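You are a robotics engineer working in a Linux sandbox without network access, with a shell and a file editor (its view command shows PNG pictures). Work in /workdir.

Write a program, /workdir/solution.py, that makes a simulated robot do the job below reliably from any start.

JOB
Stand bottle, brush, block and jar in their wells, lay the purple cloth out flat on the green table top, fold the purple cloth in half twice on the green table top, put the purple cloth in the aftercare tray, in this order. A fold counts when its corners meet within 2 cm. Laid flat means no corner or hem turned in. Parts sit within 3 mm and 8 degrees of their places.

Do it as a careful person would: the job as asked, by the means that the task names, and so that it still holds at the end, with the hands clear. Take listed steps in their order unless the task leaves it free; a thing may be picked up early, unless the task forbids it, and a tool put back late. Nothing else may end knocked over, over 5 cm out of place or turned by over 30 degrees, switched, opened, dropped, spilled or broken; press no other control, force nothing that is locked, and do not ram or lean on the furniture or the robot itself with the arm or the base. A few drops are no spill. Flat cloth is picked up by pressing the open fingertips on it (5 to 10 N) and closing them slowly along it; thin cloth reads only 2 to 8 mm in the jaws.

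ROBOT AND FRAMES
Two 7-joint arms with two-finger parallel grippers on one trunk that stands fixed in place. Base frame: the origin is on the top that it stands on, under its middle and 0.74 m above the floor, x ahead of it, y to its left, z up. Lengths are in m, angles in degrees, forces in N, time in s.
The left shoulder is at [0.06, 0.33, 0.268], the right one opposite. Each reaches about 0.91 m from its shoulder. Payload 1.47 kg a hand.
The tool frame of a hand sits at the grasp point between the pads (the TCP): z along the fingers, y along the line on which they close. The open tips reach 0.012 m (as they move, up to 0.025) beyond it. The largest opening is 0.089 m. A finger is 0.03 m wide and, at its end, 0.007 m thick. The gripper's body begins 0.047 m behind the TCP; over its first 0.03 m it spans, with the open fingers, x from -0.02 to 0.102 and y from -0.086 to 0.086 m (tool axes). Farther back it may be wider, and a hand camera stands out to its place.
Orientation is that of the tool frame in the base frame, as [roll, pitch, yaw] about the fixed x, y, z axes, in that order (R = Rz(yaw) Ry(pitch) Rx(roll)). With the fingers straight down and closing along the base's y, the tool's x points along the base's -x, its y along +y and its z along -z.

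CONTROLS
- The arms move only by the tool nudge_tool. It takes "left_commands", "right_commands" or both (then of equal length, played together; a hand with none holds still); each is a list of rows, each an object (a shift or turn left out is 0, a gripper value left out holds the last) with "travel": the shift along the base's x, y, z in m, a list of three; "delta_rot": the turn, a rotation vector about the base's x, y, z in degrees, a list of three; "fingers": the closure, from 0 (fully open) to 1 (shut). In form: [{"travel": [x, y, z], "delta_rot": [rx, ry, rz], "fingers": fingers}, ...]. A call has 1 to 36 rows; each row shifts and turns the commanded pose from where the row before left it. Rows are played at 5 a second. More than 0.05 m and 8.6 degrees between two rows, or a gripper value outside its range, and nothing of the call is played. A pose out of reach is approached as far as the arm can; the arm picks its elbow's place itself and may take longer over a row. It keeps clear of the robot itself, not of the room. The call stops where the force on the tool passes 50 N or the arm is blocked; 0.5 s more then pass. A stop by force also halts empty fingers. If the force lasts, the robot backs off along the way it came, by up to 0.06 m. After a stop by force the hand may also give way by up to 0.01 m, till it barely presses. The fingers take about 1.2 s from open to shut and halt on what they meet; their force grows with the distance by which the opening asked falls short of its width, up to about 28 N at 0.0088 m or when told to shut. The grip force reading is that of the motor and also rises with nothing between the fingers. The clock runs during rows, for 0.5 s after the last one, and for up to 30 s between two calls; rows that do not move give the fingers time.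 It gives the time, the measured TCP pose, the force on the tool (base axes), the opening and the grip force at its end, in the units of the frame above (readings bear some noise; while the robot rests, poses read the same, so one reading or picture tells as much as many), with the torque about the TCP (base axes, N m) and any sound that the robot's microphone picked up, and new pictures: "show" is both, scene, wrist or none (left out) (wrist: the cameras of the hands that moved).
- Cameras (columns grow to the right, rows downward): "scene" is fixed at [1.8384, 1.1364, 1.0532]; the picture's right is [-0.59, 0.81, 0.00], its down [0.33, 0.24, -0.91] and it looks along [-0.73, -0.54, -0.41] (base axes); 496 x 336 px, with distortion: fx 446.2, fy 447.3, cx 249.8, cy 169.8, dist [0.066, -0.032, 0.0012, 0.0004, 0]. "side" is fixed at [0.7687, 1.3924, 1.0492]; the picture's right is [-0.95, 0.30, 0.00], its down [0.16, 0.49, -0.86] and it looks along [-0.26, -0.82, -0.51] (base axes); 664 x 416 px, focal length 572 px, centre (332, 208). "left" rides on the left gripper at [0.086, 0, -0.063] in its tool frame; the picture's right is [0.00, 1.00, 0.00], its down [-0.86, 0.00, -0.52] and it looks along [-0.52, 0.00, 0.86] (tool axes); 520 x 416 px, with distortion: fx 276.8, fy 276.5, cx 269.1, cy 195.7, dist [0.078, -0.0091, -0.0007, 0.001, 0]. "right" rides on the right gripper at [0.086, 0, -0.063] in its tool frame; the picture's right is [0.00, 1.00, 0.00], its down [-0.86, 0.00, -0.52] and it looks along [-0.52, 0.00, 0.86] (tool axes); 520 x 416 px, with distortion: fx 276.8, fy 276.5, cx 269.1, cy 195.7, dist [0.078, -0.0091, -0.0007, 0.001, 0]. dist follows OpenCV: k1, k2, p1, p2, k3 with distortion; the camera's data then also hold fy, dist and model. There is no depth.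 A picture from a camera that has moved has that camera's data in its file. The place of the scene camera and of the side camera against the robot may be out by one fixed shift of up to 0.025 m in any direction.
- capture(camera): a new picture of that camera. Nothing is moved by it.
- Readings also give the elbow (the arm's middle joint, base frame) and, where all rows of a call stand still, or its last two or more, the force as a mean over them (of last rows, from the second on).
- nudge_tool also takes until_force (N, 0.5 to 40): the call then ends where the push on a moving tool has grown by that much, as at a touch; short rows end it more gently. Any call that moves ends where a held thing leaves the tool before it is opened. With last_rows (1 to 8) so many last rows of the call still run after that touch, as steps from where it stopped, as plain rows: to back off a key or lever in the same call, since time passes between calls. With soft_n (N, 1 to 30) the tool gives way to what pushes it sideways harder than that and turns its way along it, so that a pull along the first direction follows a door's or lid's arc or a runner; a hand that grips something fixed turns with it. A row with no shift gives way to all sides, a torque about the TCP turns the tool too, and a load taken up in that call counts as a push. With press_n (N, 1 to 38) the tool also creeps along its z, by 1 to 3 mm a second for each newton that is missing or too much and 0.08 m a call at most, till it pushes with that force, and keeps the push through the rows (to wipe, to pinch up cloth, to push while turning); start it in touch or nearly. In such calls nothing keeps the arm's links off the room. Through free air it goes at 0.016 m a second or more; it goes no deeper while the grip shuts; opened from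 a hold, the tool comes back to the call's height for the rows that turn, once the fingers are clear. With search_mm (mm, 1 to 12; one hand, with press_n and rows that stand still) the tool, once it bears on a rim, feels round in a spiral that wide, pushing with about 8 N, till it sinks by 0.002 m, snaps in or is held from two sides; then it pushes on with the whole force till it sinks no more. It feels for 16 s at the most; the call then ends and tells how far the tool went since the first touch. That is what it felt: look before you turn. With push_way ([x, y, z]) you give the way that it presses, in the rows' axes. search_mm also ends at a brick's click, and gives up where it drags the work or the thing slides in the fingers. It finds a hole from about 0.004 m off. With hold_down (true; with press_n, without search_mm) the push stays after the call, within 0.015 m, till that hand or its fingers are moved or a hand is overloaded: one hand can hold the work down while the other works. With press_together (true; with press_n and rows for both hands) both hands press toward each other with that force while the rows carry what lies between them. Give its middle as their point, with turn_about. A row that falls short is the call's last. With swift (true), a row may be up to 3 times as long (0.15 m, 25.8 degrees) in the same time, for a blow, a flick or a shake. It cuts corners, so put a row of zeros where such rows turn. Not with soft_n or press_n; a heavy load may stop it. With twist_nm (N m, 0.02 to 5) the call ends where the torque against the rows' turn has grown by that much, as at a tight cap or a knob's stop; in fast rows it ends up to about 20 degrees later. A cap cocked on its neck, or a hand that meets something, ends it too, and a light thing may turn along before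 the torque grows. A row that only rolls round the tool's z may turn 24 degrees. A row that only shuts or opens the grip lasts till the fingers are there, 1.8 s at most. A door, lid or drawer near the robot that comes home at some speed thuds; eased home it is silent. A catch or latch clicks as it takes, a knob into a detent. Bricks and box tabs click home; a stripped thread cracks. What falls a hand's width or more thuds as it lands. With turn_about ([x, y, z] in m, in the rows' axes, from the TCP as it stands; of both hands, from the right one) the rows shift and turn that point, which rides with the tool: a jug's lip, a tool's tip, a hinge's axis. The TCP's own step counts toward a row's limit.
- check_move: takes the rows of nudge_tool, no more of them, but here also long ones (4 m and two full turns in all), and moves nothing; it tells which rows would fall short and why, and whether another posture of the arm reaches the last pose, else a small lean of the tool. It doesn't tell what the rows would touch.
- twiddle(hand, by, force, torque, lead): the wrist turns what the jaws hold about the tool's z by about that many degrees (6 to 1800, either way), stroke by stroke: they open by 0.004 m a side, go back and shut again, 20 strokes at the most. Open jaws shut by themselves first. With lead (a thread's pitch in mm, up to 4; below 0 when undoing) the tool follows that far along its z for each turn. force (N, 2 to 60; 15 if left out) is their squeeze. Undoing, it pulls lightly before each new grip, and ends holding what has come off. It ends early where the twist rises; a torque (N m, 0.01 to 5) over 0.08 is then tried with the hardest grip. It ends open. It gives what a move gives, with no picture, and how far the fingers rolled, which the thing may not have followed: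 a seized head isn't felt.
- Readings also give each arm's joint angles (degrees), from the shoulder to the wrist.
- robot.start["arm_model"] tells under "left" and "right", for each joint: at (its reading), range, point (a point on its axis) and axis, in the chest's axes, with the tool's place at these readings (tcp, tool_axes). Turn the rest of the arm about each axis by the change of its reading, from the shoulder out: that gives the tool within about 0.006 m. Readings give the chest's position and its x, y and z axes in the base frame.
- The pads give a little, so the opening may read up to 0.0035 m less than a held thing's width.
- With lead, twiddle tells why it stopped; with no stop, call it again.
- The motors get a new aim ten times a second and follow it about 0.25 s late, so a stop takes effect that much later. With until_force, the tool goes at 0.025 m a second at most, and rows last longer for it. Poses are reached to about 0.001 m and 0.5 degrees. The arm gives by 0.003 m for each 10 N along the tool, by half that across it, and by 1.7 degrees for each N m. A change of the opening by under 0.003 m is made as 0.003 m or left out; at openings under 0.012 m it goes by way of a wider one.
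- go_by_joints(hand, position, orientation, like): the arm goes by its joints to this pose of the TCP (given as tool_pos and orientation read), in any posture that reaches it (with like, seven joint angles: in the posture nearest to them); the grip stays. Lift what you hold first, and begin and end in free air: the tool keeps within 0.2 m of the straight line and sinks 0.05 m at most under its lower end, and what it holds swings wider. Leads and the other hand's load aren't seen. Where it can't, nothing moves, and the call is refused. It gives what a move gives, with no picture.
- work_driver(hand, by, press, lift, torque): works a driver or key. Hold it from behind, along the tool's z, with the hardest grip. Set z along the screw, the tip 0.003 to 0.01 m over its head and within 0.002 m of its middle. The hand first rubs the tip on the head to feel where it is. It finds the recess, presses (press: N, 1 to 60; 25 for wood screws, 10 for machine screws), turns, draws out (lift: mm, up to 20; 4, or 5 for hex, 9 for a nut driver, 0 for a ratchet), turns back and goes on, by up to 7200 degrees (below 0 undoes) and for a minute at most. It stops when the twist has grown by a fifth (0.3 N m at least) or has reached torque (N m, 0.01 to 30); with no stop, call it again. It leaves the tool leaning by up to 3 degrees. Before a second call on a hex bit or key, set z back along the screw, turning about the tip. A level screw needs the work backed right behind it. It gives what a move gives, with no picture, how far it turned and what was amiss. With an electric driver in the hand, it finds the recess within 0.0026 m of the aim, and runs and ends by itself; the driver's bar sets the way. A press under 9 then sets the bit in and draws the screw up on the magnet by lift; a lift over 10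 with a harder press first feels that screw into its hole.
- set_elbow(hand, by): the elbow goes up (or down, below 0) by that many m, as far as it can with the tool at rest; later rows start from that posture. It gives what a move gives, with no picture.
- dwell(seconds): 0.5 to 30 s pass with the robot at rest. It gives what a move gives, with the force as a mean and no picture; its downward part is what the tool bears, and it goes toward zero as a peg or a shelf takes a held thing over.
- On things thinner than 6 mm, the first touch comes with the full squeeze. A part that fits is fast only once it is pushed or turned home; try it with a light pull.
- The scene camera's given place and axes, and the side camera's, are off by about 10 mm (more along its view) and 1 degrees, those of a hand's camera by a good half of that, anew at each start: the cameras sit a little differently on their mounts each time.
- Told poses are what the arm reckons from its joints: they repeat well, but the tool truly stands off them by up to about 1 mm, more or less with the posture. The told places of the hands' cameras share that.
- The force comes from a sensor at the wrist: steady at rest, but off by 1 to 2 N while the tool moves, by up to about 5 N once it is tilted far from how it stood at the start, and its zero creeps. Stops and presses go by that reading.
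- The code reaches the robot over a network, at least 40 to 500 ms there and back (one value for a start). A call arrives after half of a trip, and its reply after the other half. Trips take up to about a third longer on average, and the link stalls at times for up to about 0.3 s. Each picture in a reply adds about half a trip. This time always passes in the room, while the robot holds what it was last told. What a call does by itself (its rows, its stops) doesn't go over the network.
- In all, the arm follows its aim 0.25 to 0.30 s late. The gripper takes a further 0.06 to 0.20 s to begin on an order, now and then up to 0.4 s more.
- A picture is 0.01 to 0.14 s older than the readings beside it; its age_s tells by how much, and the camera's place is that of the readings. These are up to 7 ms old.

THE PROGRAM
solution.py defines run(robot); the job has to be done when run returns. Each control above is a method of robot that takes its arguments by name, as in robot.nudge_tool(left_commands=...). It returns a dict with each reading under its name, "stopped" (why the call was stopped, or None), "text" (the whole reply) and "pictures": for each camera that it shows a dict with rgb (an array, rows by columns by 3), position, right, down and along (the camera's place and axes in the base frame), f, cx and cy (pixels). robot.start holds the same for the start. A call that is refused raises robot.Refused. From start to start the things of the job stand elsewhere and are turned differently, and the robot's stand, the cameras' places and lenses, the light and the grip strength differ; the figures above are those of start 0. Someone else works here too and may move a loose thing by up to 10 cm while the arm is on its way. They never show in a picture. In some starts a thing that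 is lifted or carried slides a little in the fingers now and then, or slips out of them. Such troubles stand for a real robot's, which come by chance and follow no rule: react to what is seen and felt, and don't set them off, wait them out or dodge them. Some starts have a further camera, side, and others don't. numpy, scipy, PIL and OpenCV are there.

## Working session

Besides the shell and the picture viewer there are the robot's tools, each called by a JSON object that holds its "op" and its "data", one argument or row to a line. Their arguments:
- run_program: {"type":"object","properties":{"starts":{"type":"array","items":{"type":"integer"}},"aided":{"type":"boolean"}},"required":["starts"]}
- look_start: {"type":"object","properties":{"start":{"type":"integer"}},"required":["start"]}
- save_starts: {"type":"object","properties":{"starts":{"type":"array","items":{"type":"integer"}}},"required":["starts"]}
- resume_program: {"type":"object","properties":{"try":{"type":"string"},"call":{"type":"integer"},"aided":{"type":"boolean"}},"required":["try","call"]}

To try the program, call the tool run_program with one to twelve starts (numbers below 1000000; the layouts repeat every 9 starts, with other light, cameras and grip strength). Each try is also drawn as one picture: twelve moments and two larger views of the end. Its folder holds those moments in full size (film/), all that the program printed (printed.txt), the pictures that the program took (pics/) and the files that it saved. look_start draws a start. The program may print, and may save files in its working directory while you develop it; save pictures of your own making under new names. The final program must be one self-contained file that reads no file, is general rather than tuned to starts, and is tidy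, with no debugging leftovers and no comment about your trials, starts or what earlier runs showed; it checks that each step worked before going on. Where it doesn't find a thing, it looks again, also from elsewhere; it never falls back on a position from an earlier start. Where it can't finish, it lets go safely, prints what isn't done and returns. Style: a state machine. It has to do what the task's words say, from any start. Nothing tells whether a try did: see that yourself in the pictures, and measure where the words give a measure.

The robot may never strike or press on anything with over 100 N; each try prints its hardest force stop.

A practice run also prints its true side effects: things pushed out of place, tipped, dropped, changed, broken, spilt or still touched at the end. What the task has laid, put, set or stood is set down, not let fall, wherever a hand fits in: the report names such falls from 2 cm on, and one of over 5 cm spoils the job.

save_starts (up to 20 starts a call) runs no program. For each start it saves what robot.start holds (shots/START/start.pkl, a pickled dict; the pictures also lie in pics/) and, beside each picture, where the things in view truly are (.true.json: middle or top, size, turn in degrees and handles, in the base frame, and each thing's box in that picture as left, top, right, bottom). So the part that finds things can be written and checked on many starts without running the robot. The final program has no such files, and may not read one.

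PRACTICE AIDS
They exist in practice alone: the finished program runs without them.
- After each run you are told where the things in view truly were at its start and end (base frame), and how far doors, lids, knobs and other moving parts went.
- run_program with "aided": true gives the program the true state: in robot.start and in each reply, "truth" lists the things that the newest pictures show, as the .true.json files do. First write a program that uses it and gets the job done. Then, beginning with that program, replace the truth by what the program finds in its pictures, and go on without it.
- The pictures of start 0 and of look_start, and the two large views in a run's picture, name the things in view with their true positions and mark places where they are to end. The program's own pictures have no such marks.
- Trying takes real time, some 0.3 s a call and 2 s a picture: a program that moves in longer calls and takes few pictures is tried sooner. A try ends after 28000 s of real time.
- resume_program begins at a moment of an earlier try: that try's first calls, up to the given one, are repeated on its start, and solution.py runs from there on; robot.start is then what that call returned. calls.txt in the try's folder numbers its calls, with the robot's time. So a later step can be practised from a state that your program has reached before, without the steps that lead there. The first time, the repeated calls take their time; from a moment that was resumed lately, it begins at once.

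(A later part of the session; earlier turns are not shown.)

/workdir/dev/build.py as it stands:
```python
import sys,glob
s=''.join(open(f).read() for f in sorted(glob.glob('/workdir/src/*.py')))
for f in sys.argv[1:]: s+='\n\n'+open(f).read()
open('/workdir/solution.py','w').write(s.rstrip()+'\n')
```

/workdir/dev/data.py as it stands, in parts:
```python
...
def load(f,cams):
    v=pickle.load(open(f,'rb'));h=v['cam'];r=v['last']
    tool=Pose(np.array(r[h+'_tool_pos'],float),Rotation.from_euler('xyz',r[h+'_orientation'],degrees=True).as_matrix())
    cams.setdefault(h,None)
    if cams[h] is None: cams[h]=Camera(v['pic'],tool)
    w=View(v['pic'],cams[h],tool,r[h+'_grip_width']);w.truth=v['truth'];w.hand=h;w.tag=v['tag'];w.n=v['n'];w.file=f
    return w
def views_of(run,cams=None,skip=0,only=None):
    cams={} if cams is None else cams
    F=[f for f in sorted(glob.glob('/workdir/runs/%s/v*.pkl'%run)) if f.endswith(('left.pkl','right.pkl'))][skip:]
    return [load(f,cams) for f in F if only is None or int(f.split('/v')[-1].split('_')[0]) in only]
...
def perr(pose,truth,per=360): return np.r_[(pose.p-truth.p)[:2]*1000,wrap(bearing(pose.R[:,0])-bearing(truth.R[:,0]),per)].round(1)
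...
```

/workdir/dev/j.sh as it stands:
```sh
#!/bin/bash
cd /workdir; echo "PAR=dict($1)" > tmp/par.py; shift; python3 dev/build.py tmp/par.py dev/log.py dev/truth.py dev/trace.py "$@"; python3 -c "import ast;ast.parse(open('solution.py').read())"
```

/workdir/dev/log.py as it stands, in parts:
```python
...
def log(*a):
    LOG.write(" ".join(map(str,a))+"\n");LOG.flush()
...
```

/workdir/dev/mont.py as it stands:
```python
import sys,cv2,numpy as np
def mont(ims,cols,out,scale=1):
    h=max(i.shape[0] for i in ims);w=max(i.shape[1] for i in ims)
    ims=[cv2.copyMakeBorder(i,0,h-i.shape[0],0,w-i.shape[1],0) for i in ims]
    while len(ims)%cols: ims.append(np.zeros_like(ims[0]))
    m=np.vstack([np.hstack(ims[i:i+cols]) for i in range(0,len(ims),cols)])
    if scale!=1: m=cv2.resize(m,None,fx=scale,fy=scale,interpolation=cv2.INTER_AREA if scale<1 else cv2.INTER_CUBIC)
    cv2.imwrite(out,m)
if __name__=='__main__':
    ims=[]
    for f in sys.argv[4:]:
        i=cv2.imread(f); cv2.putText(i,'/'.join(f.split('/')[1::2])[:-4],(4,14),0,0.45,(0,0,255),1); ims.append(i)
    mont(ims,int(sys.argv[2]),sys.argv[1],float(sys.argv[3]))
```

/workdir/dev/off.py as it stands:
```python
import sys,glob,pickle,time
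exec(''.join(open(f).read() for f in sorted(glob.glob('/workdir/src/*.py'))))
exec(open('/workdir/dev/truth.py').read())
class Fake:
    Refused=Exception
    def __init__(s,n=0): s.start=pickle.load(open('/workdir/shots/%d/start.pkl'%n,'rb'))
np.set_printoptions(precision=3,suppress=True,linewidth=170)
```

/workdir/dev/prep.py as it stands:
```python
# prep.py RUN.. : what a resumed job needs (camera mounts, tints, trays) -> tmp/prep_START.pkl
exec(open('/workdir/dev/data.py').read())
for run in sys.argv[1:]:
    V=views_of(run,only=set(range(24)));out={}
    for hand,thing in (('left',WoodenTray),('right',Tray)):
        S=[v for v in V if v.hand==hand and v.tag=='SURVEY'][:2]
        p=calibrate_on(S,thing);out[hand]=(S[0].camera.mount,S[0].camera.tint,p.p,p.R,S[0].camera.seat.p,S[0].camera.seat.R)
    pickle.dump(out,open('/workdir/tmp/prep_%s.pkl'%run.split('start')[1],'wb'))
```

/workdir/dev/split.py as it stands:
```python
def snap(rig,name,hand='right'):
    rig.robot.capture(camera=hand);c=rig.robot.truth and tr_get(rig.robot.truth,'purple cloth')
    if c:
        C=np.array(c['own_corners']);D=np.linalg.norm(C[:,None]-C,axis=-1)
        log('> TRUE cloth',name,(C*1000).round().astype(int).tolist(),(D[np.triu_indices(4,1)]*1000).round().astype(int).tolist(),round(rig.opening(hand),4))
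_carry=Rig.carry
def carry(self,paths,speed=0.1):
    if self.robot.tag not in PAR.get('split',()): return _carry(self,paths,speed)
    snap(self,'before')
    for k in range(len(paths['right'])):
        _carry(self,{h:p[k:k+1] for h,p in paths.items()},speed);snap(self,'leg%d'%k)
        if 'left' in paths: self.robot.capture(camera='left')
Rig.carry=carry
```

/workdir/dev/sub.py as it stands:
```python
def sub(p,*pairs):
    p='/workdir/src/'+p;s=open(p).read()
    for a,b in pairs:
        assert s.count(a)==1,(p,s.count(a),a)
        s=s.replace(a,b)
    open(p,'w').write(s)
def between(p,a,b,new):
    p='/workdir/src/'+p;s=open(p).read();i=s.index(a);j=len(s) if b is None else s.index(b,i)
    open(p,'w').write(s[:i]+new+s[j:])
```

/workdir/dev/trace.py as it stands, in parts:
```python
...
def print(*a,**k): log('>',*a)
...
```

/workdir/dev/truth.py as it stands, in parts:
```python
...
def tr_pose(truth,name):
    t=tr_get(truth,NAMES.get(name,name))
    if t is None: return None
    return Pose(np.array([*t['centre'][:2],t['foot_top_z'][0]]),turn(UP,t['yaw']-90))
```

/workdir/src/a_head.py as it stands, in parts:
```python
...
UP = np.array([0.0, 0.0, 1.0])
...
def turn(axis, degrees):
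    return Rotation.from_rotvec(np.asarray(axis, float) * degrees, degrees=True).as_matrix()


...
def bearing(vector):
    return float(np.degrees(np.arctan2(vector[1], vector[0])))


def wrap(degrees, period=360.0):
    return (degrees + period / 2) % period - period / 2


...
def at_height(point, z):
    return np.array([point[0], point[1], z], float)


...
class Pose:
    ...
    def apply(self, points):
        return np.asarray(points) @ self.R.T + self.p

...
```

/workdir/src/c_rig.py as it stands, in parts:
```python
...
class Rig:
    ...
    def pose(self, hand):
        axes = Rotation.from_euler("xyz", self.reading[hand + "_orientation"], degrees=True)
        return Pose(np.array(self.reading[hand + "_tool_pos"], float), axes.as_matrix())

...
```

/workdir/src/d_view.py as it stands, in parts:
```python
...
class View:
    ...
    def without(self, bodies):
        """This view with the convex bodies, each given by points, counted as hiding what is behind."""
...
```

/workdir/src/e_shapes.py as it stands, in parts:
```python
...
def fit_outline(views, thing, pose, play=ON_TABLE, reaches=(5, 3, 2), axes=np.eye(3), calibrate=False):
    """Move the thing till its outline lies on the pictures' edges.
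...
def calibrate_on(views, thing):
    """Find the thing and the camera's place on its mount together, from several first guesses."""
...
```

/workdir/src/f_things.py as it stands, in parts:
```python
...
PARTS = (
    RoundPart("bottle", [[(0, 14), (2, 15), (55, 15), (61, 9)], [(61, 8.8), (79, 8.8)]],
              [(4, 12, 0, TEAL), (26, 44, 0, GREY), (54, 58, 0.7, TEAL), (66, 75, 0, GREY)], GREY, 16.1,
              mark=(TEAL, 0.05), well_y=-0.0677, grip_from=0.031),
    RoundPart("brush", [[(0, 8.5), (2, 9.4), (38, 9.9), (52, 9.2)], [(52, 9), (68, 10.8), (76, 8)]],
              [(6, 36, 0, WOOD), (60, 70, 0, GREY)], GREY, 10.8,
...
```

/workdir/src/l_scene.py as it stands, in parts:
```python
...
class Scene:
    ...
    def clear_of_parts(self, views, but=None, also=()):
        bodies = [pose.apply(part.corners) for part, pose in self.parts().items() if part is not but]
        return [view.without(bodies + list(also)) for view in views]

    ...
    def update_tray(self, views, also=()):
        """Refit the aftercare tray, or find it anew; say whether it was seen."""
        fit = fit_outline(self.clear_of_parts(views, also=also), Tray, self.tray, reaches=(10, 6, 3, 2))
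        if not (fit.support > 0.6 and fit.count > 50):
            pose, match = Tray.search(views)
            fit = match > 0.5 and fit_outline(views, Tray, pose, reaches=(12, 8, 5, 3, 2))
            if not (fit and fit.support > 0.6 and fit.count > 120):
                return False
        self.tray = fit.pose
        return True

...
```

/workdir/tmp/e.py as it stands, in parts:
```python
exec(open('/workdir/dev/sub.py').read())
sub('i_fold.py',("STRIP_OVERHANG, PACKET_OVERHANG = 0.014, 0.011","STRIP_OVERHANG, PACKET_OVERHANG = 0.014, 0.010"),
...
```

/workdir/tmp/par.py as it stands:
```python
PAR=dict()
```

View /workdir/tmp/m.png

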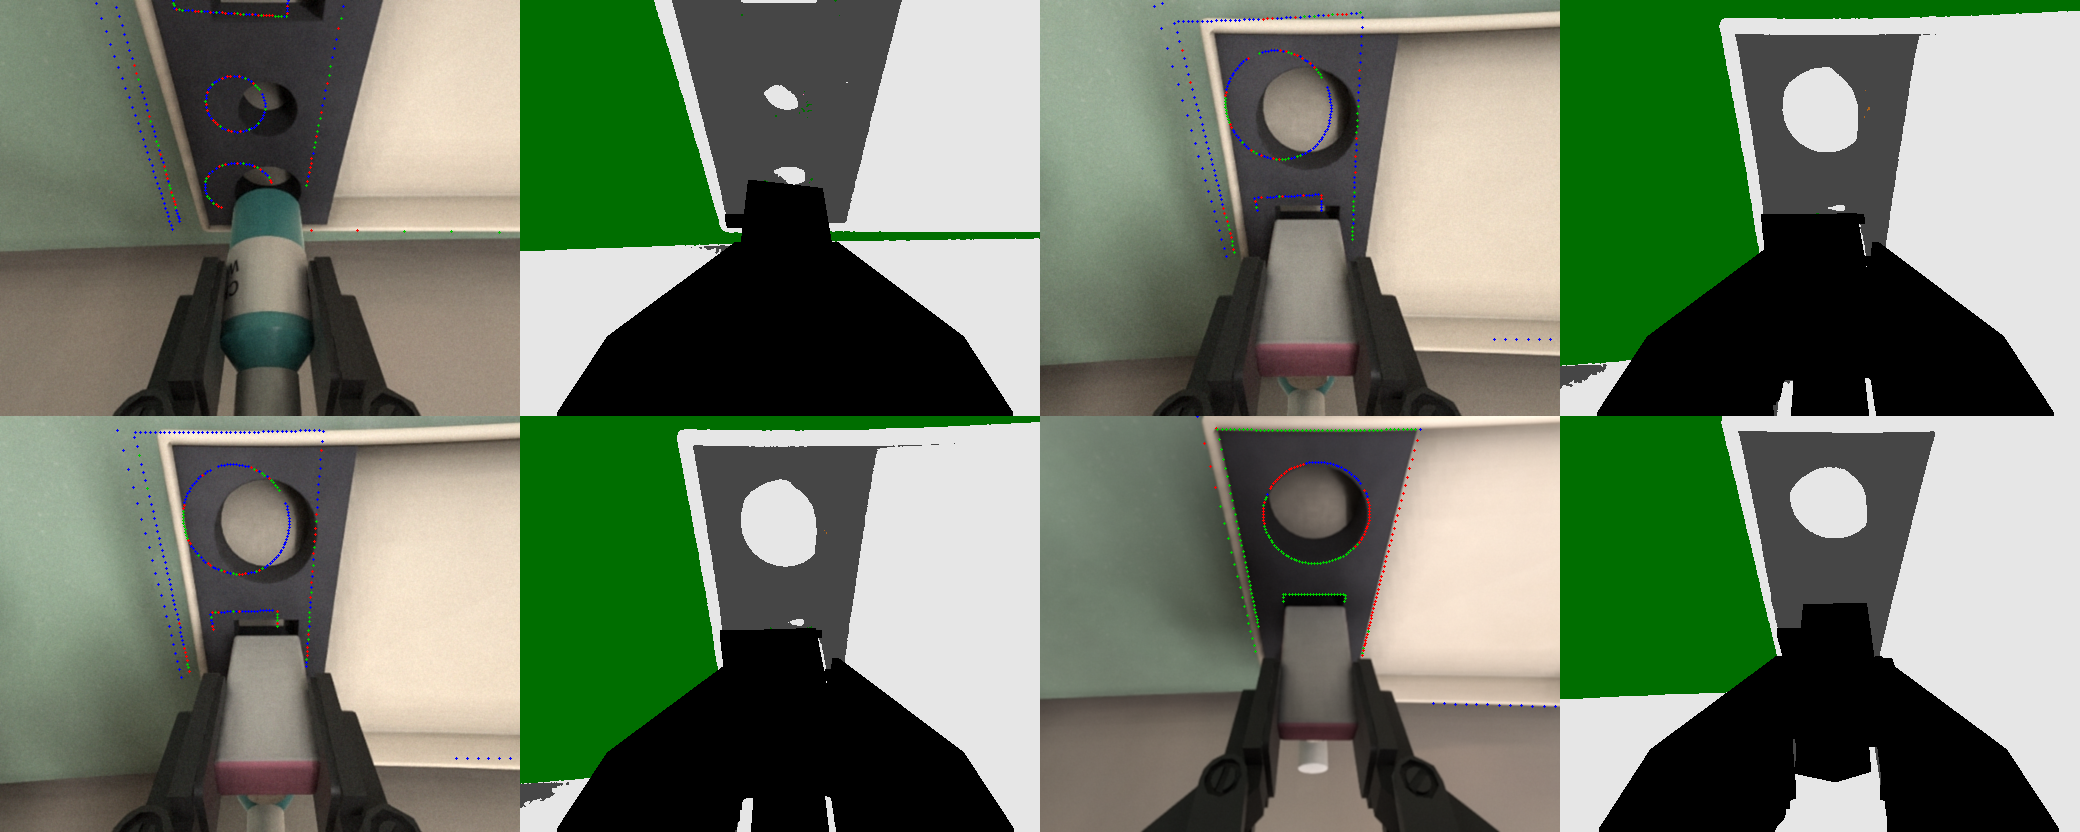

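```bash
cd /workdir && cat > dev/t_m1.py <<'E'
exec(open('/workdir/dev/data.py').read())
import re
for s in range(57,69):
    run='078_start%d'%s
    L=open('/workdir/runs/%s/log.txt'%run).read()
    ns=[int(x) for x in re.findall(r'#(\d+) capture right SEAT_PART',L)]
    cams={}
    V={v.n:v for v in views_of(run,cams,only=set(ns)|set(range(14)))}
    S=[v for v in V.values() if v.hand=='right' and v.tag=='SURVEY'][:2]
    p0=calibrate_on(S,Tray)
    out=[]
    for n in ns:
        v=V[n];T=v.truth
        t=tr_pose(T,'aftercare tray')
        if abs(wrap(bearing(t.R[:,0])-bearing(p0.R[:,0])))>45: t=Pose(t.p,turn(UP,round(wrap(bearing(p0.R[:,0])-bearing(t.R[:,0]))/90)*90)@t.R)
        t=Pose(at_height(t.p,0),t.R)
        bodies=[p.apply(k.corners) for k in PARTS for p in [tr_pose(T,k.name)] if p]
        w=v.without(bodies)
        f=fit_outline([w],Tray,t,reaches=(10,6,3,2))
        g=fit_outline([w],Tray,t,(0.01,0.01,0.003,0,0,8),reaches=(10,6,3,2))
        out.append('%.2f/%.2f(z%.1f)'%(f.support,g.support,g.pose.p[2]*1000))
    print(s,perr(p0,t),(cams['right'].mount*[1000,1000,1000,1,1,1]).round(1),*out)
E
python3 dev/t_m1.py; grep -n "TRUE" runs/078_start65/log.txt | head -20 | cut -c1-200
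```

```text
57 [-0.4 -0.3 -0.1] [ 4.   3.2  1.8 -0.1  0.7  0.6] 0.82/0.92(z-1.3) 0.87/0.93(z-1.2) 0.67/0.75(z-1.7) 0.80/0.83(z-1.6)
58 [ 0.6 -0.   0.4] [ 4.7 -3.5  4.7 -0.8 -0.1  0.5] 0.82/0.91(z-1.2) 0.91/0.94(z-1.1) 0.68/0.73(z-1.4) 0.81/0.80(z3.1)
59 [ 0.3  1.3 -0.2] [-5.   0.3  0.8 -0.   0.1 -0.1] 0.84/0.96(z-1.3) 0.90/0.96(z-1.3) 0.71/0.81(z-1.4) 0.80/0.80(z-0.6)
60 [ 0.9  2.9 -0.4] [-3.5 -5.   0.1 -0.4  0.2 -0.2] 0.72/0.88(z-1.5) 0.77/0.92(z-1.7) 0.57/0.76(z-1.3) 0.62/0.75(z-1.3) 0.74/0.79(z-1.2)
61 [ 1.   0.9 -0.2] [ -3.9  -5.9 -17.7  -0.1   0.4   0. ] 0.77/0.97(z-1.6) 0.78/0.91(z-1.6) 0.85/0.84(z-1.3) 0.82/0.82(z-1.3)
62 [-1.1  3.7  0.9] [ 6.3 -1.4 -6.2 -0.   0.2  0. ] 0.69/0.95(z-1.5) 0.88/0.93(z-1.3) 0.82/0.84(z-0.7) 0.77/0.79(z4.8)
63 [ 1.3 -0.4 -0.2] [ 1.3 -0.7 -1.3 -0.3  0.2 -0.1] 0.78/0.95(z-1.2) 0.80/0.92(z-1.4) 0.79/0.77(z-0.5) 0.78/0.79(z-0.9)
64 [-0.4  0.6  0.5] [-2.9  5.1  3.5  0.   0.2 -0. ] 0.80/0.97(z-1.1) 0.85/0.92(z-1.3) 0.71/0.78(z-1.3) 0.69/0.78(z6.3)
65 [-2.3  0.5  0.3] [-1.3 -5.1 16.   0.3  0.5 -0.1] 0.58/0.93(z-1.4) 0.65/0.94(z-1.2) 0.59/0.90(z-1.4) 0.58/0.76(z-1.7) 0.61/0.77(z-1.7) 0.60/0.77(z-1.7) 0.60/0.77(z-1.8) 0.61/0.76(z-1.7) 0.76/0.77(z4.8)
66 [-0.6  2.9  0. ] [-0.8 -4.   8.3 -0.1 -0.  -0.2] 0.70/0.90(z-1.3) 0.80/0.93(z-1.5) 0.59/0.71(z-1.9) 0.66/0.74(z-1.6) 0.79/0.79(z3.1)
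67 [0.7 2.8 0.6] [-2.6 -8.3 -2.6  0.1  0.3  0.4] 0.79/0.89(z-1.1) 0.86/0.94(z-1.2) 0.79/0.79(z-0.3) 0.83/0.88(z4.4)
68 [-0.1  0.8 -0.1] [ 3.5 -0.9 -4.  -0.3 -0.1 -0.3] 0.87/0.95(z-1.3) 0.83/0.90(z-1.3) 0.75/0.85(z-1.2) 0.84/0.86(z-0.7)
94:> TRUE bottle err of held-seat (mm) [-0.9  0.9  0.6]
127:> TRUE brush err of held-seat (mm) [-1.  -0.3 -0.6]
359:> TRUE block err of held-seat (mm) [-0.3 -1.   0.9]
388:> TRUE jar err of held-seat (mm) [-1.  -0.8  0.2]
417:> TRUE cloth [[453, 169, 1], [467, 329, 3], [196, 301, 1], [205, 143, 7]] dist [161, 289, 249, 272, 321, 158] {'lies_open': 0.61}
441:> TRUE cloth [[518, -235, 2], [446, 24, 3], [182, -63, 1], [372, -159, 1]] dist [269, 377, 165, 278, 197, 213] {'lies_open': 0.84}
469:> TRUE cloth [[332, -264, 2], [555, -278, -52], [551, -4, -66], [339, 5, 1]] dist [230, 347, 269, 274, 360, 223] {'lies_open': 0.8}
500:> TRUE cloth [[237, -256, 2], [511, -279, 2], [529, 0, 1], [254, 14, 1]] dist [275, 388, 271, 280, 390, 275] {'lies_open': 1.0}
529:> TRUE cloth [[281, -147, 3], [557, -150, 3], [559, -148, -4], [283, -145, 1]] dist [276, 278, 3, 8, 274, 276] {'lies_open': 0.52}
549:> TRUE cloth [[280, -143, 3], [276, -139, 5], [284, -141, 7], [282, -141, 1]] dist [6, 6, 3, 8, 7, 6] {'lies_open': 0.26}
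562:> TRUE cloth [[411, -143, 3], [409, -140, 5], [416, -141, 7], [414, -141, 1]] dist [4, 7, 4, 7, 6, 6] {'lies_open': 0.26}
585:> TRUE cloth [[333, -320, 7], [337, -317, 9], [335, -325, 10], [335, -322, 5]] dist [5, 6, 3, 8, 7, 6] {'lies_open': 0.27}
```

```bash
cd /workdir && python3 - <<'E'
exec(open('dev/sub.py').read())
sub('l_scene.py',('''        fit = fit_outline(self.clear_of_parts(views, also=also), Tray, self.tray, reaches=(10, 6, 3, 2))
        if not (fit.support > 0.6 and fit.count > 50):
''','''        clear = self.clear_of_parts(views, also=also)
        fit = fit_outline(clear, Tray, self.tray, reaches=(10, 6, 3, 2))
        at_any_depth = fit_outline(clear, Tray, fit.pose, (0.002, 0.002, 0.002, 0, 0, 1), (3, 2))
        if not (max(fit.support, at_any_depth.support) > 0.6 and fit.count > 50):
'''))
E
dev/j.sh "begin='FIND_CLOTH',at=(0.39,-0.14,0),folds=0,film=1,split=('FOLD_ONCE',),stop=('FOLD_TWICE','SHIFT_CLOTH')" dev/split.py; python3 dev/prep.py 078_start61; cat dev/trace.py; sed -n '/STATE FOLD_ONCE/,/STATE FOLD_TWICE/p' runs/078_start61/log.txt | cut -c1-330
```

```text
# dev wrapper: logs states, prints and calls into log.txt
import builtins,traceback
np.set_printoptions(precision=4,suppress=True,linewidth=200)
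def print(*a,**k): log('>',*a)
_step=Job.step
def step(self,state):
    self.rig.robot.tag=state.name;t=time.process_time()
    log('STATE',state.name,self.rig.reading.get('time_s'),'n',self.rig.robot.n)
    if state.name in PAR.get('stop',()): return State.DONE
    r=_step(self,state)
    T=self.rig.robot.truth;c=T and tr_get(T,'purple cloth')
    if c and state.name in('FIND_CLOTH','CHECK_TRAY'):
        C=np.array(c['own_corners']);D=np.linalg.norm(C[:,None]-C,axis=-1)
        log('> TRUE cloth',(C*1000).round().astype(int).tolist(),'dist',(D[np.triu_indices(4,1)]*1000).round().astype(int).tolist(),{k:v for k,v in c.items() if 'open' in k})
    if time.process_time()-t>3: log('  cpu %.1f'%(time.process_time()-t))
    return r
Job.step=step
def run(robot):
    try: Job(Logged(robot)).run()
    except Exception: log(traceback.format_exc())
_seat=Scene.well_in_view
def well_in_view(self,view,part,held):
    r=_seat(self,view,part,held);T=LOGGED[0].truth
    if T and tr_pose(T,part.name) and tr_pose(T,'aftercare tray'):
        t=tr_pose(T,part.name).p-part.seat(tr_pose(T,'aftercare tray')).p
        log('> TRUE',part.name,'err of held-seat (mm)',(1e3*((held.p-r.p)-t)).round(1))
    return r
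Scene.well_in_view=well_in_view
LOGGED=[]
def run(robot):
    try: LOGGED.append(Logged(robot));j=Job(LOGGED[0]);j.steps_done=PAR.get('folds',-1)+1;j.run()
    except Exception: log(traceback.format_exc())
_play=Rig.play
def play(self,rows,**o):
    r=_play(self,rows,**o)
    if self.robot.tag in PAR.get('film',()) and min(self.pose(h).p[2] for h in rows)<PAR.get('filmz',0.1):
        for h in rows: self.robot.capture(camera=h)
        c=self.robot.truth and tr_get(self.robot.truth,'purple cloth')
        if c: log('  corners',(np.array(c['own_corners'])*1000).round().astype(int).tolist())
    return r
Rig.play=play
def run(robot):
    try:
        LOGGED.append(Logged(robot));j=Job(LOGGED[0]);j.steps_done=PAR.get('folds',-1)+1
        if 'begin' not in PAR: return j.run()
        d=pickle.load(open('/workdir/tmp/prep_%s.pkl'%__import__('re').search(r'start(\d+)',__import__('os').getcwd())[1],'rb'))
        for h in HANDS: j.rig.cameras[h].mount,j.rig.cameras[h].tint=d[h][:2];j.rig.cameras[h].seat=Pose(*d[h][4:])
        j.scene.board=Pose(*d['left'][2:4]);j.scene.tray=Pose(*d['right'][2:4]);j.scene.edge=0.544
        T=LOGGED[0].truth or []
        j.scene.tray=tr_pose(T,'aftercare tray') or j.scene.tray;j.scene.board=tr_pose(T,'wooden tray') or j.scene.board
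        if 'PART' not in PAR['begin']: j.scene.seated=set(PARTS);j.expected=np.array(PAR.get('at',(0.36,-0.11,0)))
        state=State[PAR['begin']]
        while state is not State.DONE: state=j.step(state)
    except Exception: log(traceback.format_exc())
STATE FOLD_ONCE 290.5 n 145
> pair 0.028787568977751237 {'left': array([ 32.465 ,  16.3082,  38.7259, 109.3742, -11.9201,  58.3202,  80.4316]), 'right': array([-107.4595,   -9.8217,  128.7715,  118.2559,    9.2543,   55.894 ,   12.4448])}
  #146 293s go_by  r p[0.5707, -0.0035, 0.4119] F[-0.2, -1.1, -0.2] w0.0887 q[-83, 9, 128, 120, 73, -9, -43]  
  #147 296s go_by  r p[0.5058, -0.1381, 0.1759] F[0.0, -0.5, -0.2] w0.0887 q[-102, -11, 123, 118, 11, 56, 11]  
  #148 296s nudge  r p[0.5058, -0.1368, 0.1746] F[0.2, -0.4, 0.0] w0.0409 q[-102, -11, 123, 118, 12, 56, 11]  
  #149 299s go_by  l p[0.3505, 0.0214, 0.1719] F[-1.3, 0.2, 1.0] w0.0020 q[40, 5, 14, 120, -16, 69, 51]  
  #150 300s go_by  l p[0.2566, -0.1543, 0.1756] F[0.0, 0.0, 0.4] w0.0020 q[32, 16, 39, 109, -12, 58, 81]  
  #151 302s nudge  l p[0.2564, -0.1553, 0.1753] F[-0.3, 0.2, 0.3] w0.0360 q[32, 16, 39, 110, -12, 58, 81]  
  #152 304s nudge  l p[0.2562, -0.1558, 0.0375] F[-0.5, 0.3, 0.3] w0.0360 q[38, 30, 32, 115, -24, 40, 89] r p[0.5059, -0.1368, 0.0366] F[0.2, -0.4, -0.1] w0.0364 q[-113, -29, 136, 123, 32, 40, -3]  
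  #153 306s nudge {'until_force': 4.8999999999999995} l p[0.2565, -0.1566, 0.0258] F[-0.2, 0.3, 2.2] w0.0360 q[39, 32, 30, 115, -25, 39, 89] STOP stopped in row 5 (left hand): the force on the tool changed by as much as was asked 
  #154 307s nudge {'until_force': 4.8999999999999995} r p[0.5064, -0.1367, 0.0253] F[0.5, -0.3, 1.0] w0.0364 q[-114, -31, 137, 123, 34, 38, -5] STOP stopped in row 5 (right hand): the force on the tool changed by as much as was asked 
  #155 309s nudge {'press_n': 7, 'push_way': [0, 0, -1]} l p[0.2568, -0.1575, 0.0257] F[-1.1, 1.4, 8.1] w0.0364 q[39, 32, 30, 115, -25, 39, 90] r p[0.5068, -0.1364, 0.025] F[-0.4, -0.9, 6.4] w0.0364 q[-114, -31, 137, 123, 34, 38, -5]  
  #156 316s nudge {'press_n': 7, 'push_way': [0, 0, -1]} l p[0.2572, -0.1577, 0.0261] F[0.0, 0.8, 5.7] w0.0029 q[39, 32, 30, 115, -25, 39, 90] r p[0.5072, -0.137, 0.0252] F[-0.6, -1.4, 7.0] w0.0036 q[-114, -31, 137, 123, 35, 38, -5]  
  #157 317s nudge  l p[0.2567, -0.1561, 0.0286] F[0.8, 0.5, 1.0] w0.0029 q[39, 32, 30, 115, -25, 39, 89] r p[0.5053, -0.1371, 0.0273] F[-0.1, -0.7, 0.1] w0.0032 q[-113, -30, 136, 123, 34, 39, -5]  
> pinched [0.0029, 0.0032]
  #158 321s nudge  l p[0.2926, -0.2509, 0.1697] F[0.8, 0.1, -0.1] w0.0029 q[37, 30, 36, 96, -16, 49, 77] r p[0.5429, -0.2495, 0.1697] F[-0.3, -0.5, 0.0] w0.0023 q[-106, -20, 116, 116, 7, 58, 6]  
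  #159 325s nudge  l p[0.2928, -0.0301, 0.0285] F[1.8, -0.2, 0.1] w0.0029 q[-6, 22, 54, 153, -2, -4, 46] r p[0.5432, -0.0288, 0.0285] F[-0.7, -0.6, 1.0] w0.0023 q[-109, -56, 135, 84, 18, 67, 27]  
  #160 326s nudge  l p[0.2927, -0.0171, 0.0295] F[1.4, -0.2, 1.9] w0.0295 q[-12, 21, 58, 155, -2, -4, 45] r p[0.5438, -0.0155, 0.0288] F[0.7, -1.3, 1.8] w0.0295 q[-110, -57, 136, 81, 17, 69, 29]  
  #161 328s nudge  l p[0.2918, 0.0033, 0.0782] F[0.5, -0.1, -0.1] w0.0295 q[-52, 19, 96, 159, -5, 6, 47] r p[0.543, 0.005, 0.0781] F[0.2, -0.4, 0.2] w0.0295 q[-109, -55, 134, 75, 16, 76, 29]  
STATE FIND_CLOTH 328.1 n 161
  #162 330s nudge  l p[0.2925, 0.0029, 0.1309] F[0.6, 0.2, -0.2] w0.0295 q[-74, 25, 119, 157, -12, 18, 55]  
  #163 332s go_by  l p[0.3963, 0.2396, 0.1411] F[-0.1, 0.3, -0.2] w0.0295 q[-103, 33, 120, 148, -37, 55, 46]  
  #164 333s go_by  l p[0.4006, 0.2598, 0.2207] F[0.1, 0.0, 0.6] w0.0295 q[-107, 40, 128, 139, -32, 72, 40]  
  #165 334s nudge  l p[0.3994, 0.2595, 0.219] F[-0.1, 0.2, 0.5] w0.0295 q[-107, 40, 128, 139, -32, 72, 40]  
  #166 337s nudge  r p[0.3592, -0.1027, 0.3055] F[0.4, -0.8, -0.2] w0.0887 q[-22, -35, 56, 122, 9, 78, 86]  
  #167 capture right FIND_CLOTH
> edge 1.0 39 0.5426260514763593
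> cloth [[0.281, -0.1626], [0.5569, -0.1632], [0.5689, -0.0262], [0.2846, -0.0282]] [0.276  0.1375 0.2844 0.1344] 0.501 [0.0143 0.0263]
> TRUE cloth [[280, -164, 2], [558, -162, -1], [573, -131, -10], [298, -165, 1]] dist [278, 295, 18, 36, 260, 277] {'lies_open': 0.51}
STATE SHIFT_CLOTH 336.7 n 167
  #168 340s nudge  r p[0.3283, -0.0899, 0.0853] F[0.3, -0.5, 0.0] w0.0700 q[-6, -9, 48, 150, 12, 36, 33]  
  #169 342s nudge  r p[0.3283, -0.0898, 0.0453] F[0.4, -0.3, 0.2] w0.0700 q[-8, 1, 50, 152, -2, 27, 44]  
  #170 344s nudge {'until_force': 3.5} r p[0.3292, -0.0896, 0.0212] F[0.5, -0.3, 1.7] w0.0700 q[-6, 8, 45, 151, -15, 23, 53] STOP stopped in row 8 (right hand): the force on the tool changed by as much as was asked 
  #171 345s nudge {'press_n': 5, 'push_way': [0, 0, -1]} r p[0.3289, -0.09, 0.0207] F[-0.1, -0.9, 5.6] w0.0704 q[-6, 8, 45, 151, -15, 23, 53]  
  #172 347s nudge {'press_n': 5, 'push_way': [0, 0, -1]} r p[0.321, -0.093, 0.0205] F[1.8, -0.1, 5.3] w0.0704 q[-6, 7, 46, 153, -13, 22, 52]  
  #173 348s nudge  r p[0.3193, -0.0935, 0.0696] F[0.2, -0.5, 0.1] w0.0700 q[-6, -8, 49, 153, 11, 33, 35]  
STATE FIND_CLOTH 348.4 n 173
  #174 351s nudge  r p[0.4551, -0.0965, 0.3226] F[0.3, -0.4, -0.1] w0.0887 q[-10, -10, 38, 110, 4, 73, 27]  
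  #175 capture right FIND_CLOTH
> edge 1.0 52 0.543281916026501
> cloth [[0.2727, -0.164], [0.5492, -0.1667], [0.5569, -0.0292], [0.275, -0.032]] [0.2764 0.1377 0.2818 0.132 ] 0.505 [0.0059 0.0136]
> TRUE cloth [[272, -166, 2], [550, -165, 1], [567, -134, -4], [290, -167, 1]] dist [278, 297, 18, 36, 260, 279] {'lies_open': 0.53}
STATE FOLD_TWICE 351.3 n 175
```

```bash
cd /workdir && dev/j.sh "begin='FIND_CLOTH',at=(0.385,-0.147,0),folds=0,split=('FOLD_ONCE',),stop=('FOLD_TWICE','SHIFT_CLOTH')" dev/split.py; grep "TRUE cloth" runs/078_start61/log.txt | head -5; grep -B3 "STATE FOLD_ONCE" runs/078_start61/log.txt | cut -c1-200; sed -n 140,148p runs/078_start61/calls.txt | cut -c1-120
```

```text
> TRUE cloth [[443, 186, 3], [467, 328, 3], [196, 299, 1], [204, 145, 7]] dist [144, 272, 243, 273, 320, 154] {'lies_open': 0.61}
> TRUE cloth [[422, -206, 1], [513, -36, 3], [235, -41, 1], [341, -194, 1]] dist [193, 249, 82, 278, 234, 186] {'lies_open': 0.82}
> TRUE cloth [[346, -286, 2], [551, -277, -70], [550, -5, -67], [337, -12, 4]] dist [217, 354, 274, 272, 349, 225] {'lies_open': 0.78}
> TRUE cloth [[249, -290, 1], [525, -280, 2], [515, -1, 1], [239, -15, 4]] dist [276, 393, 275, 279, 390, 276] {'lies_open': 1.0}
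> TRUE cloth [[280, -164, 2], [558, -162, -1], [573, -131, -10], [298, -165, 1]] dist [278, 295, 18, 36, 260, 277] {'lies_open': 0.51}
> edge 1.0 78 0.5433210381114452
> cloth [[0.2506, -0.2881], [0.5228, -0.2777], [0.5114, -0.0031], [0.2396, -0.016]] [0.2724 0.2749 0.2721 0.2724] 0.976 [-0.0205 -0.0319]
> TRUE cloth [[249, -290, 1], [525, -280, 2], [515, -1, 1], [239, -15, 4]] dist [276, 393, 275, 279, 390, 276] {'lies_open': 1.0}
STATE FOLD_ONCE 290.5 n 145
140 282.8 s go_by_joints
141 284.9 s go_by_joints
142 287.0 s go_by_joints
143 289.0 s go_by_joints
144 290.5 s nudge_tool
145 290.6 s capture
146 293.3 s go_by_joints
147 295.5 s go_by_joints
148 296.4 s nudge_tool
```

{"op": "resume_program", "data": {
  "try": "078_start61",
  "call": 145,
  "aided": true
}}

```text
start 61: the program ran to its end; ended at 349 s after 47 calls; force stops 0; side effects: none; picture: runs/079_start61/film.png
truly, at the start (base frame, m): aftercare tray middle [0.372, -0.402, 0.014], turned 93.0 degrees; chain wash bottle middle [0.273, -0.257, 0.04], turned 66.0 degrees; chain brush middle [0.23, -0.166, 0.038], turned 57.0 degrees; buffing block middle [0.356, -0.131, 0.03], turned 54.0 degrees; polish jar middle [0.493, -0.118, 0.021], turned 116.0 degrees; purple cloth middle [0.341, 0.233, 0.011], its own corners [[0.443, 0.186, 0.003], [0.467, 0.328, 0.003], [0.196, 0.299, 0.001], [0.204, 0.145, 0.007]], 61% lying open; green table top top [0.185, -0.072, 0.0], turned -90.0 degrees; aftercare tray top [0.404, -0.4, 0.004], turned -87.0 degrees; wooden tray middle [0.262, 0.129, 0.009], turned 84.0 degrees
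truly, at the end (base frame, m): aftercare tray middle [0.371, -0.403, 0.014], turned 93.0 degrees; chain wash bottle middle [0.282, -0.475, 0.044], turned 74.0 degrees; chain brush middle [0.281, -0.433, 0.042], turned 12.0 degrees; buffing block middle [0.278, -0.395, 0.034], turned 92.0 degrees; polish jar middle [0.277, -0.346, 0.025], turned 87.0 degrees; purple cloth middle [0.421, -0.092, 0.002], its own corners [[0.274, -0.157, 0.002], [0.552, -0.163, 0.002], [0.565, -0.15, -0.004], [0.288, -0.157, 0.001]], 52% lying open; green table top top [0.185, -0.072, 0.0], turned -90.0 degrees; aftercare tray top [0.403, -0.401, 0.004], turned -87.0 degrees; wooden tray middle [0.262, 0.129, 0.009], turned 84.0 degrees; battery pack middle [0.27, 0.468, 0.025], turned 90.0 degrees; red lead middle [0.385, 0.538, 0.003]; yellow lead middle [0.465, 0.538, 0.003]; lens stand middle [0.269, 0.57, 0.055], turned 90.0 degrees
```

```bash
cd /workdir && grep -E "TRUE|pinched|cloth \[" runs/079_start61/log.txt | cut -c1-200; python3 - <<'E'
exec(open('/workdir/dev/data.py').read())
import pickle
F=sorted(glob.glob('/workdir/runs/079_start61/v*left.pkl'))
ims=[]
for f in F[:8]:
    d=pickle.load(open(f,'rb'));g=f.replace('left','right');n=int(f.split('/v')[-1][:3])
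    r=pickle.load(open('/workdir/runs/079_start61/v%03d_right.pkl'%(n-1),'rb'))
    ims.append(np.vstack([cv2.resize(np.ascontiguousarray(x['pic']['rgb'][...,::-1]),None,fx=0.4,fy=0.4,interpolation=cv2.INTER_AREA) for x in (d,r)]))
cv2.imwrite('/workdir/tmp/m.png',np.hstack(ims))
E
```

```text
> cloth [[0.2507, -0.2879], [0.5231, -0.2771], [0.5122, -0.0037], [0.2402, -0.0156]] [0.2726 0.2736 0.2723 0.2724] 0.976 [-0.0201 -0.031 ]
> TRUE cloth [[249, -290, 1], [525, -280, 2], [515, -1, 1], [239, -15, 4]] dist [276, 393, 275, 279, 390, 276] {'lies_open': 1.0}
> pinched [0.0023, 0.0029]
> TRUE cloth before [[252, -277, 2], [529, -257, 2], [526, -27, 1], [247, -31, 4]] [278, 371, 246, 230, 361, 279] 0.0029
> TRUE cloth leg0 [[243, -156, 27], [519, -148, 31], [532, -138, 45], [258, -147, 28]] [276, 290, 18, 22, 261, 275] 0.0029
> TRUE cloth leg1 [[279, -258, 24], [554, -273, 27], [568, -260, 39], [293, -253, 22]] [275, 289, 15, 23, 262, 276] 0.0029
> TRUE cloth before [[279, -255, 24], [554, -271, 27], [568, -258, 38], [293, -250, 22]] [275, 289, 15, 22, 262, 276] 0.0029
> TRUE cloth leg0 [[278, -250, 9], [554, -259, 9], [567, -255, 21], [293, -246, 6]] [276, 289, 16, 18, 261, 275] 0.0029
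> TRUE cloth leg1 [[279, -237, 1], [554, -238, 1], [569, -206, 1], [293, -234, 1]] [275, 292, 14, 35, 261, 277] 0.0029
> TRUE cloth leg2 [[281, -208, 2], [556, -207, 1], [570, -183, -2], [294, -205, 1]] [275, 290, 13, 28, 262, 277] 0.0029
> TRUE cloth leg3 [[281, -174, 2], [558, -172, 1], [572, -150, -4], [294, -172, 1]] [277, 292, 13, 27, 264, 279] 0.0029
> TRUE cloth leg4 [[280, -166, 2], [557, -161, 2], [571, -148, -3], [293, -164, 1]] [277, 292, 13, 20, 264, 278] 0.0029
> cloth [[0.2753, -0.1566], [0.5507, -0.1662], [0.5632, -0.0242], [0.2838, -0.0203]] [0.2755 0.1425 0.2794 0.1366] 0.508 [0.0072 0.0197]
> TRUE cloth [[274, -157, 2], [552, -163, 2], [565, -150, -4], [288, -157, 1]] dist [278, 291, 14, 19, 264, 277] {'lies_open': 0.52}
```

```bash
cd /workdir && cat dev/pk.py | head -30; python3 dev/pk.py 078 | cut -c1-220; python3 dev/pk.py 077 2>/dev/null| cut -c1-220;  python3 dev/pk.py 074 | cut -c1-220
```

```text
# pk.py RUN.. : corners of the folded cloth, relative to their mean, in the packet's own axes (u to the crease, v across)
import sys,glob,numpy as np
for run in sys.argv[1:]:
  for r in sorted(glob.glob('/workdir/runs/%s_*'%run)):
    L=open(r+'/log.txt').read().split('\n');st='';prev='';o=[]
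    for l in L:
        if l.startswith('STATE'): prev,st=st,l.split()[1]
        elif l.startswith('> pinched') and st=='STOW_CLOTH' or l.startswith('> scooped'): o.append(l[10:])
        elif l.startswith('> TRUE cloth [[') and prev in('FOLD_ONCE','FOLD_TWICE','STOW_CLOTH'):
            C=np.array(eval(l[l.index('[['):l.index(']]')+2]),float)
            if prev=='FOLD_ONCE':
                o.append('F1 '+' '.join('%d,%d,%d'%tuple(c) for c in C[np.argsort(C[:,0])]));continue
            if prev=='FOLD_TWICE': order=np.argsort(C[:,2]+1e-3*C[:,0])
            D=(C-C[order[0]])[order]
            if prev=='STOW_CLOTH': D=np.c_[-D[:,1],D[:,0],D[:,2]]
            o.append(('F2 ' if prev=='FOLD_TWICE' else 'T ')+' '.join('%d,%d,%d'%tuple(c) for c in D[1:]))
    if o: print(r.split('start')[1],' | '.join(o))
57 F1 278,-132,4 281,-129,1 555,-129,3 559,-129,-3 | [0.0025, 0.0027] | F2 -4,-3,2 -9,-3,4 2,-7,5 | [0.004] | T -3,-4,2 -5,-5,4 5,-8,5
58 F1 275,-144,2 283,-140,1 554,-143,3 558,-141,-4 | [0.0029, 0.0029] | F2 -10,-4,1 -14,1,3 -7,-2,5 | [0.004] | T -9,-4,2 -8,1,3 0,-4,5
59 F1 280,-129,3 282,-126,1 557,-130,3 559,-126,-5 | [0.0027, 0.0027] | F2 -6,-3,2 -13,0,5 -2,-1,7 | [0.0041] | T -5,-4,2 -8,-1,5 2,-2,7
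60 F1 277,-157,5 277,-143,1 554,-162,3 556,-162,-2 | [0.0024, 0.0029] | F2 -1,-14,2 -6,-12,4 4,-16,7 | [0.004] | T -2,-10,3 -4,-8,4 5,-12,6
61 F1 280,-164,2 298,-165,1 558,-162,-1 573,-131,-10 | [0.0, 0.0036] | [0.0016, 0.0036] | F2 -17,-1,1 -13,12,2 -17,45,5 | [0.0092] | T -16,-3,1 -4,10,3 -8,39,4
62 F1 279,-153,5 283,-150,1 557,-154,2 559,-152,-5 | [0.0027, 0.0027] | F2 -5,-3,3 -10,3,4 0,0,6 | [0.004] | T -3,-4,2 -6,3,4 4,-2,5
63 F1 280,-153,3 282,-151,1 556,-157,3 559,-155,-5 | [0.0028, 0.0028] | F2 -3,-2,2 -6,4,4 3,1,5 | [0.0041] | T -2,-2,2 -5,3,4 3,1,5
64 F1 278,-145,5 285,-143,1 555,-147,2 559,-142,-5 | [0.0023, 0.0023] | F2 -16,3,2 -7,-2,2 -8,5,7 | [0.0037] | T -10,1,3 -5,-3,3 -1,0,5
65 F1 281,-147,3 283,-145,1 557,-150,3 559,-148,-4 | [0.0027, 0.0024] | F2 -2,-2,2 -6,2,4 2,0,6 | [0.0041] | T -2,-2,2 -5,2,4 3,0,5
66 F1 275,-124,4 278,-119,1 552,-133,4 555,-133,-1 | [0.0027, 0.0027] | F2 -15,-2,1 -4,-5,2 -8,-5,5 | [0.004] | T -8,-3,3 -1,-6,2 0,-6,5
67 F1 278,-142,3 282,-137,1 557,-142,3 560,-139,-3 | [0.0032, 0.0029] | F2 -4,-5,2 -13,-2,3 -4,-3,5 | [0.004] | T -4,-5,2 -9,-1,3 0,-4,5
68 F1 277,-131,4 283,-128,1 555,-132,3 560,-129,-4 | [0.0032, 0.0024] | F2 -6,-3,2 -12,5,3 -8,5,6 | [0.0041] | T -4,-4,2 -6,3,3 1,2,5
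45 F1 280,-157,3 281,-153,1 557,-157,3 560,-155,-4 | [0.0026, 0.0026] | F2 -4,-4,2 -8,-5,3 5,-9,5 | [0.005] | T -1,-5,2 -3,-7,4 9,-9,5
48 F1 277,-131,3 283,-128,1 554,-133,3 559,-129,-5 | [0.0029, 0.0029] | F2 -17,-1,1 -6,-3,2 -11,-1,5 | [0.0055] | T -5,-4,3 -1,-5,2 2,-3,5
49 F1 278,-141,2 283,-138,1 556,-144,2 558,-141,-3 | [0.0027, 0.0024] | F2 -5,-3,2 -15,1,3 -5,0,5 | [0.0065] | T -6,-4,2 -10,-1,3 0,-3,5
50 F1 277,-131,3 281,-127,1 556,-132,2 558,-129,-3 | [0.0029, 0.0032] | F2 -11,4,2 -4,-3,2 -5,2,7 | [0.0044] | T -7,3,3 -4,-4,2 0,2,6
51 F1 279,-165,4 281,-159,1 555,-165,2 557,-164,-3 | [0.0024, 0.0029] | F2 2,-11,2 -5,0,4 6,-6,6 | [0.0072] | T 0,-11,3 -4,-2,5 18,-13,6
52 F1 278,-165,4 282,-163,1 556,-165,3 558,-163,-2 | [0.0029, 0.0029] | F2 -19,1,2 -5,-2,2 -10,-1,5 | [0.0055] | T -8,0,4 -2,-3,3 2,-1,5
53 F1 278,-152,5 282,-149,1 556,-152,2 558,-151,-2 | [0.0027, 0.0027] | F2 -6,-3,2 -12,-5,4 -1,-8,5 | [0.0048] | T -3,-4,2 -3,-7,4 6,-9,5
54 F1 280,-159,3 284,-154,1 558,-157,2 559,-156,-4 | [0.0028, 0.0028] | F2 -3,-6,2 -7,-2,4 3,-6,6 | [0.0048] | T -2,-6,2 -3,-2,4 6,-4,5
55 F1 279,-142,5 282,-139,1 556,-146,3 558,-143,-5 | [0.003, 0.0022] | F2 -6,-4,3 -12,8,4 -3,6,6 | [0.0044] | T -3,-6,3 -7,6,4 2,4,6
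```

```bash
cd /workdir && cat > dev/f1.py <<'E'
# f1.py RUN..: where fold 1's pinches were against the true middle line, and how the layers lay afterwards
import sys,glob,re,numpy as np
for run in sys.argv[1:]:
  for r in sorted(glob.glob('/workdir/runs/%s_*'%run)):
    L=open(r+'/log.txt').read().split('\n');st=prev='';C=None
    for i,l in enumerate(L):
        if l.startswith('STATE'): prev,st=st,l.split()[1]
        elif l.startswith('> pinched') and st=='FOLD_ONCE':
            k=i-2
            P=[np.array(eval(x))*1000 for x in re.findall(r' p(\[[^]]*\])',L[k])]
            P.sort(key=lambda p:p[0]);F=C.copy();w=l[10:]
        elif l.startswith('> TRUE cloth [['):
            C=np.array(eval(l[l.index('[['):l.index(']]')+2]),float)
            if prev=='FOLD_ONCE':
                ix=np.argsort(F[:,0]);n=ix[:2][np.argsort(F[ix[:2],1])];f=ix[2:][np.argsort(F[ix[2:],1])]
                a,b=F[n].mean(0),F[f].mean(0);u=(b-a)/np.linalg.norm(b-a);v=np.array([-u[1],u[0],0])
                print(r.split('start')[1],'ang %.1f'%np.degrees(np.arctan2(u[1],u[0])),'pinch near %.1f,%.1f far %.1f,%.1f'%((P[0]-a)[:2]@u[:2],(P[0]-a)@v,(P[1]-b)[:2]@u[:2],(P[1]-b)@v),'lower-upper near',(C[n[1]]-C[n[0]])[:2],'far',(C[f[1]]-C[f[0]])[:2],w)
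E
python3 dev/f1.py 071 072 073 074 075 076 077 078 079 2>&1 | cut -c1-150
```

```text
37 ang -3.4 pinch near 13.2,-1.9 far -12.9,2.0 lower-upper near [-6. 29.] far [-37.  15.] [0.0023, 0.0029]
38 ang -3.3 pinch near 15.1,-4.6 far -9.7,-2.9 lower-upper near [-1.  4.] far [1. 1.] [0.0024, 0.0024]
39 ang 0.5 pinch near 12.7,-2.5 far -10.7,-1.3 lower-upper near [2. 6.] far [2. 0.] [0.0024, 0.0028]
41 ang 0.2 pinch near 13.6,-1.9 far -11.2,-0.6 lower-upper near [4. 5.] far [2. 2.] [0.0027, 0.0023]
42 ang -1.9 pinch near 13.0,-1.9 far -10.9,-0.1 lower-upper near [-3.  2.] far [-2.  2.] [0.0029, 0.0029]
44 ang 0.1 pinch near 13.7,-0.4 far -11.1,-0.3 lower-upper near [3. 5.] far [ 3. -1.] [0.0027, 0.0023]
43 ang 0.9 pinch near 13.5,-4.2 far -11.4,2.2 lower-upper near [6. 2.] far [4. 4.] [0.0024, 0.0024]
45 ang -5.0 pinch near 13.7,-5.3 far -12.2,3.6 lower-upper near [1. 4.] far [3. 2.] [0.0023, 0.0023]
48 ang 0.2 pinch near 13.9,-3.9 far -10.8,3.8 lower-upper near [6. 3.] far [5. 4.] [0.0024, 0.0029]
49 ang 0.8 pinch near 14.9,-3.6 far -10.0,4.1 lower-upper near [5. 3.] far [2. 3.] [0.0024, 0.0024]
50 ang 0.0 pinch near 14.3,-3.7 far -11.6,4.2 lower-upper near [4. 4.] far [2. 3.] [0.0029, 0.0029]
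51 ang -2.7 pinch near 12.9,-3.6 far -10.2,5.3 lower-upper near [2. 6.] far [2. 1.] [0.0029, 0.0024]
52 ang 2.3 pinch near 13.9,-4.8 far -11.1,2.5 lower-upper near [4. 2.] far [2. 2.] [0.0029, 0.0029]
53 ang -0.3 pinch near 12.8,-4.1 far -12.4,3.7 lower-upper near [4. 3.] far [2. 1.] [0.0023, 0.0023]
54 ang -5.4 pinch near 12.8,-5.2 far -11.6,3.7 lower-upper near [4. 5.] far [1. 1.] [0.0024, 0.0028]
55 ang -2.6 pinch near 11.6,-6.3 far -10.3,3.9 lower-upper near [3. 3.] far [2. 3.] [0.003, 0.003]
57 ang -0.6 pinch near 13.5,-5.8 far -10.9,2.3 lower-upper near [3. 3.] far [4. 0.] [0.0025, 0.0025]
58 ang 0.6 pinch near 12.6,-5.2 far -11.0,3.3 lower-upper near [8. 4.] far [4. 2.] [0.0024, 0.0029]
59 ang 0.2 pinch near 12.5,-5.0 far -10.9,3.4 lower-upper near [2. 3.] far [2. 4.] [0.0027, 0.0027]
60 ang -0.4 pinch near 13.5,-4.8 far -12.4,2.8 lower-upper near [ 0. 14.] far [2. 0.] [0.0029, 0.0029]
61 ang 2.5 pinch near 13.0,-5.8 far -12.6,4.1 lower-upper near [18. -1.] far [15. 31.] [0.0029, 0.0032]
62 ang 0.0 pinch near 14.4,-6.2 far -12.0,0.6 lower-upper near [4. 3.] far [2. 2.] [0.0027, 0.0027]
63 ang -4.5 pinch near 14.2,-4.8 far -11.5,2.2 lower-upper near [2. 2.] far [3. 2.] [0.0024, 0.0028]
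64 ang -2.3 pinch near 15.2,-7.1 far -12.1,2.5 lower-upper near [7. 2.] far [4. 5.] [0.0028, 0.0028]
65 ang -3.9 pinch near 12.8,-4.7 far -11.4,2.6 lower-upper near [2. 2.] far [2. 2.] [0.0024, 0.0027]
66 ang 0.3 pinch near 12.3,-5.1 far -12.1,4.6 lower-upper near [3. 5.] far [3. 0.] [0.0027, 0.0027]
67 ang 0.0 pinch near 13.9,-3.2 far -12.4,3.6 lower-upper near [4. 5.] far [3. 3.] [0.0029, 0.0029]
68 ang 0.1 pinch near 13.1,-5.5 far -10.7,2.2 lower-upper near [6. 3.] far [5. 3.] [0.0024, 0.0028]
61 ang 2.5 pinch near 14.6,-3.0 far -12.6,4.0 lower-upper near [14.  0.] far [13. 13.] [0.0023, 0.0029]
```

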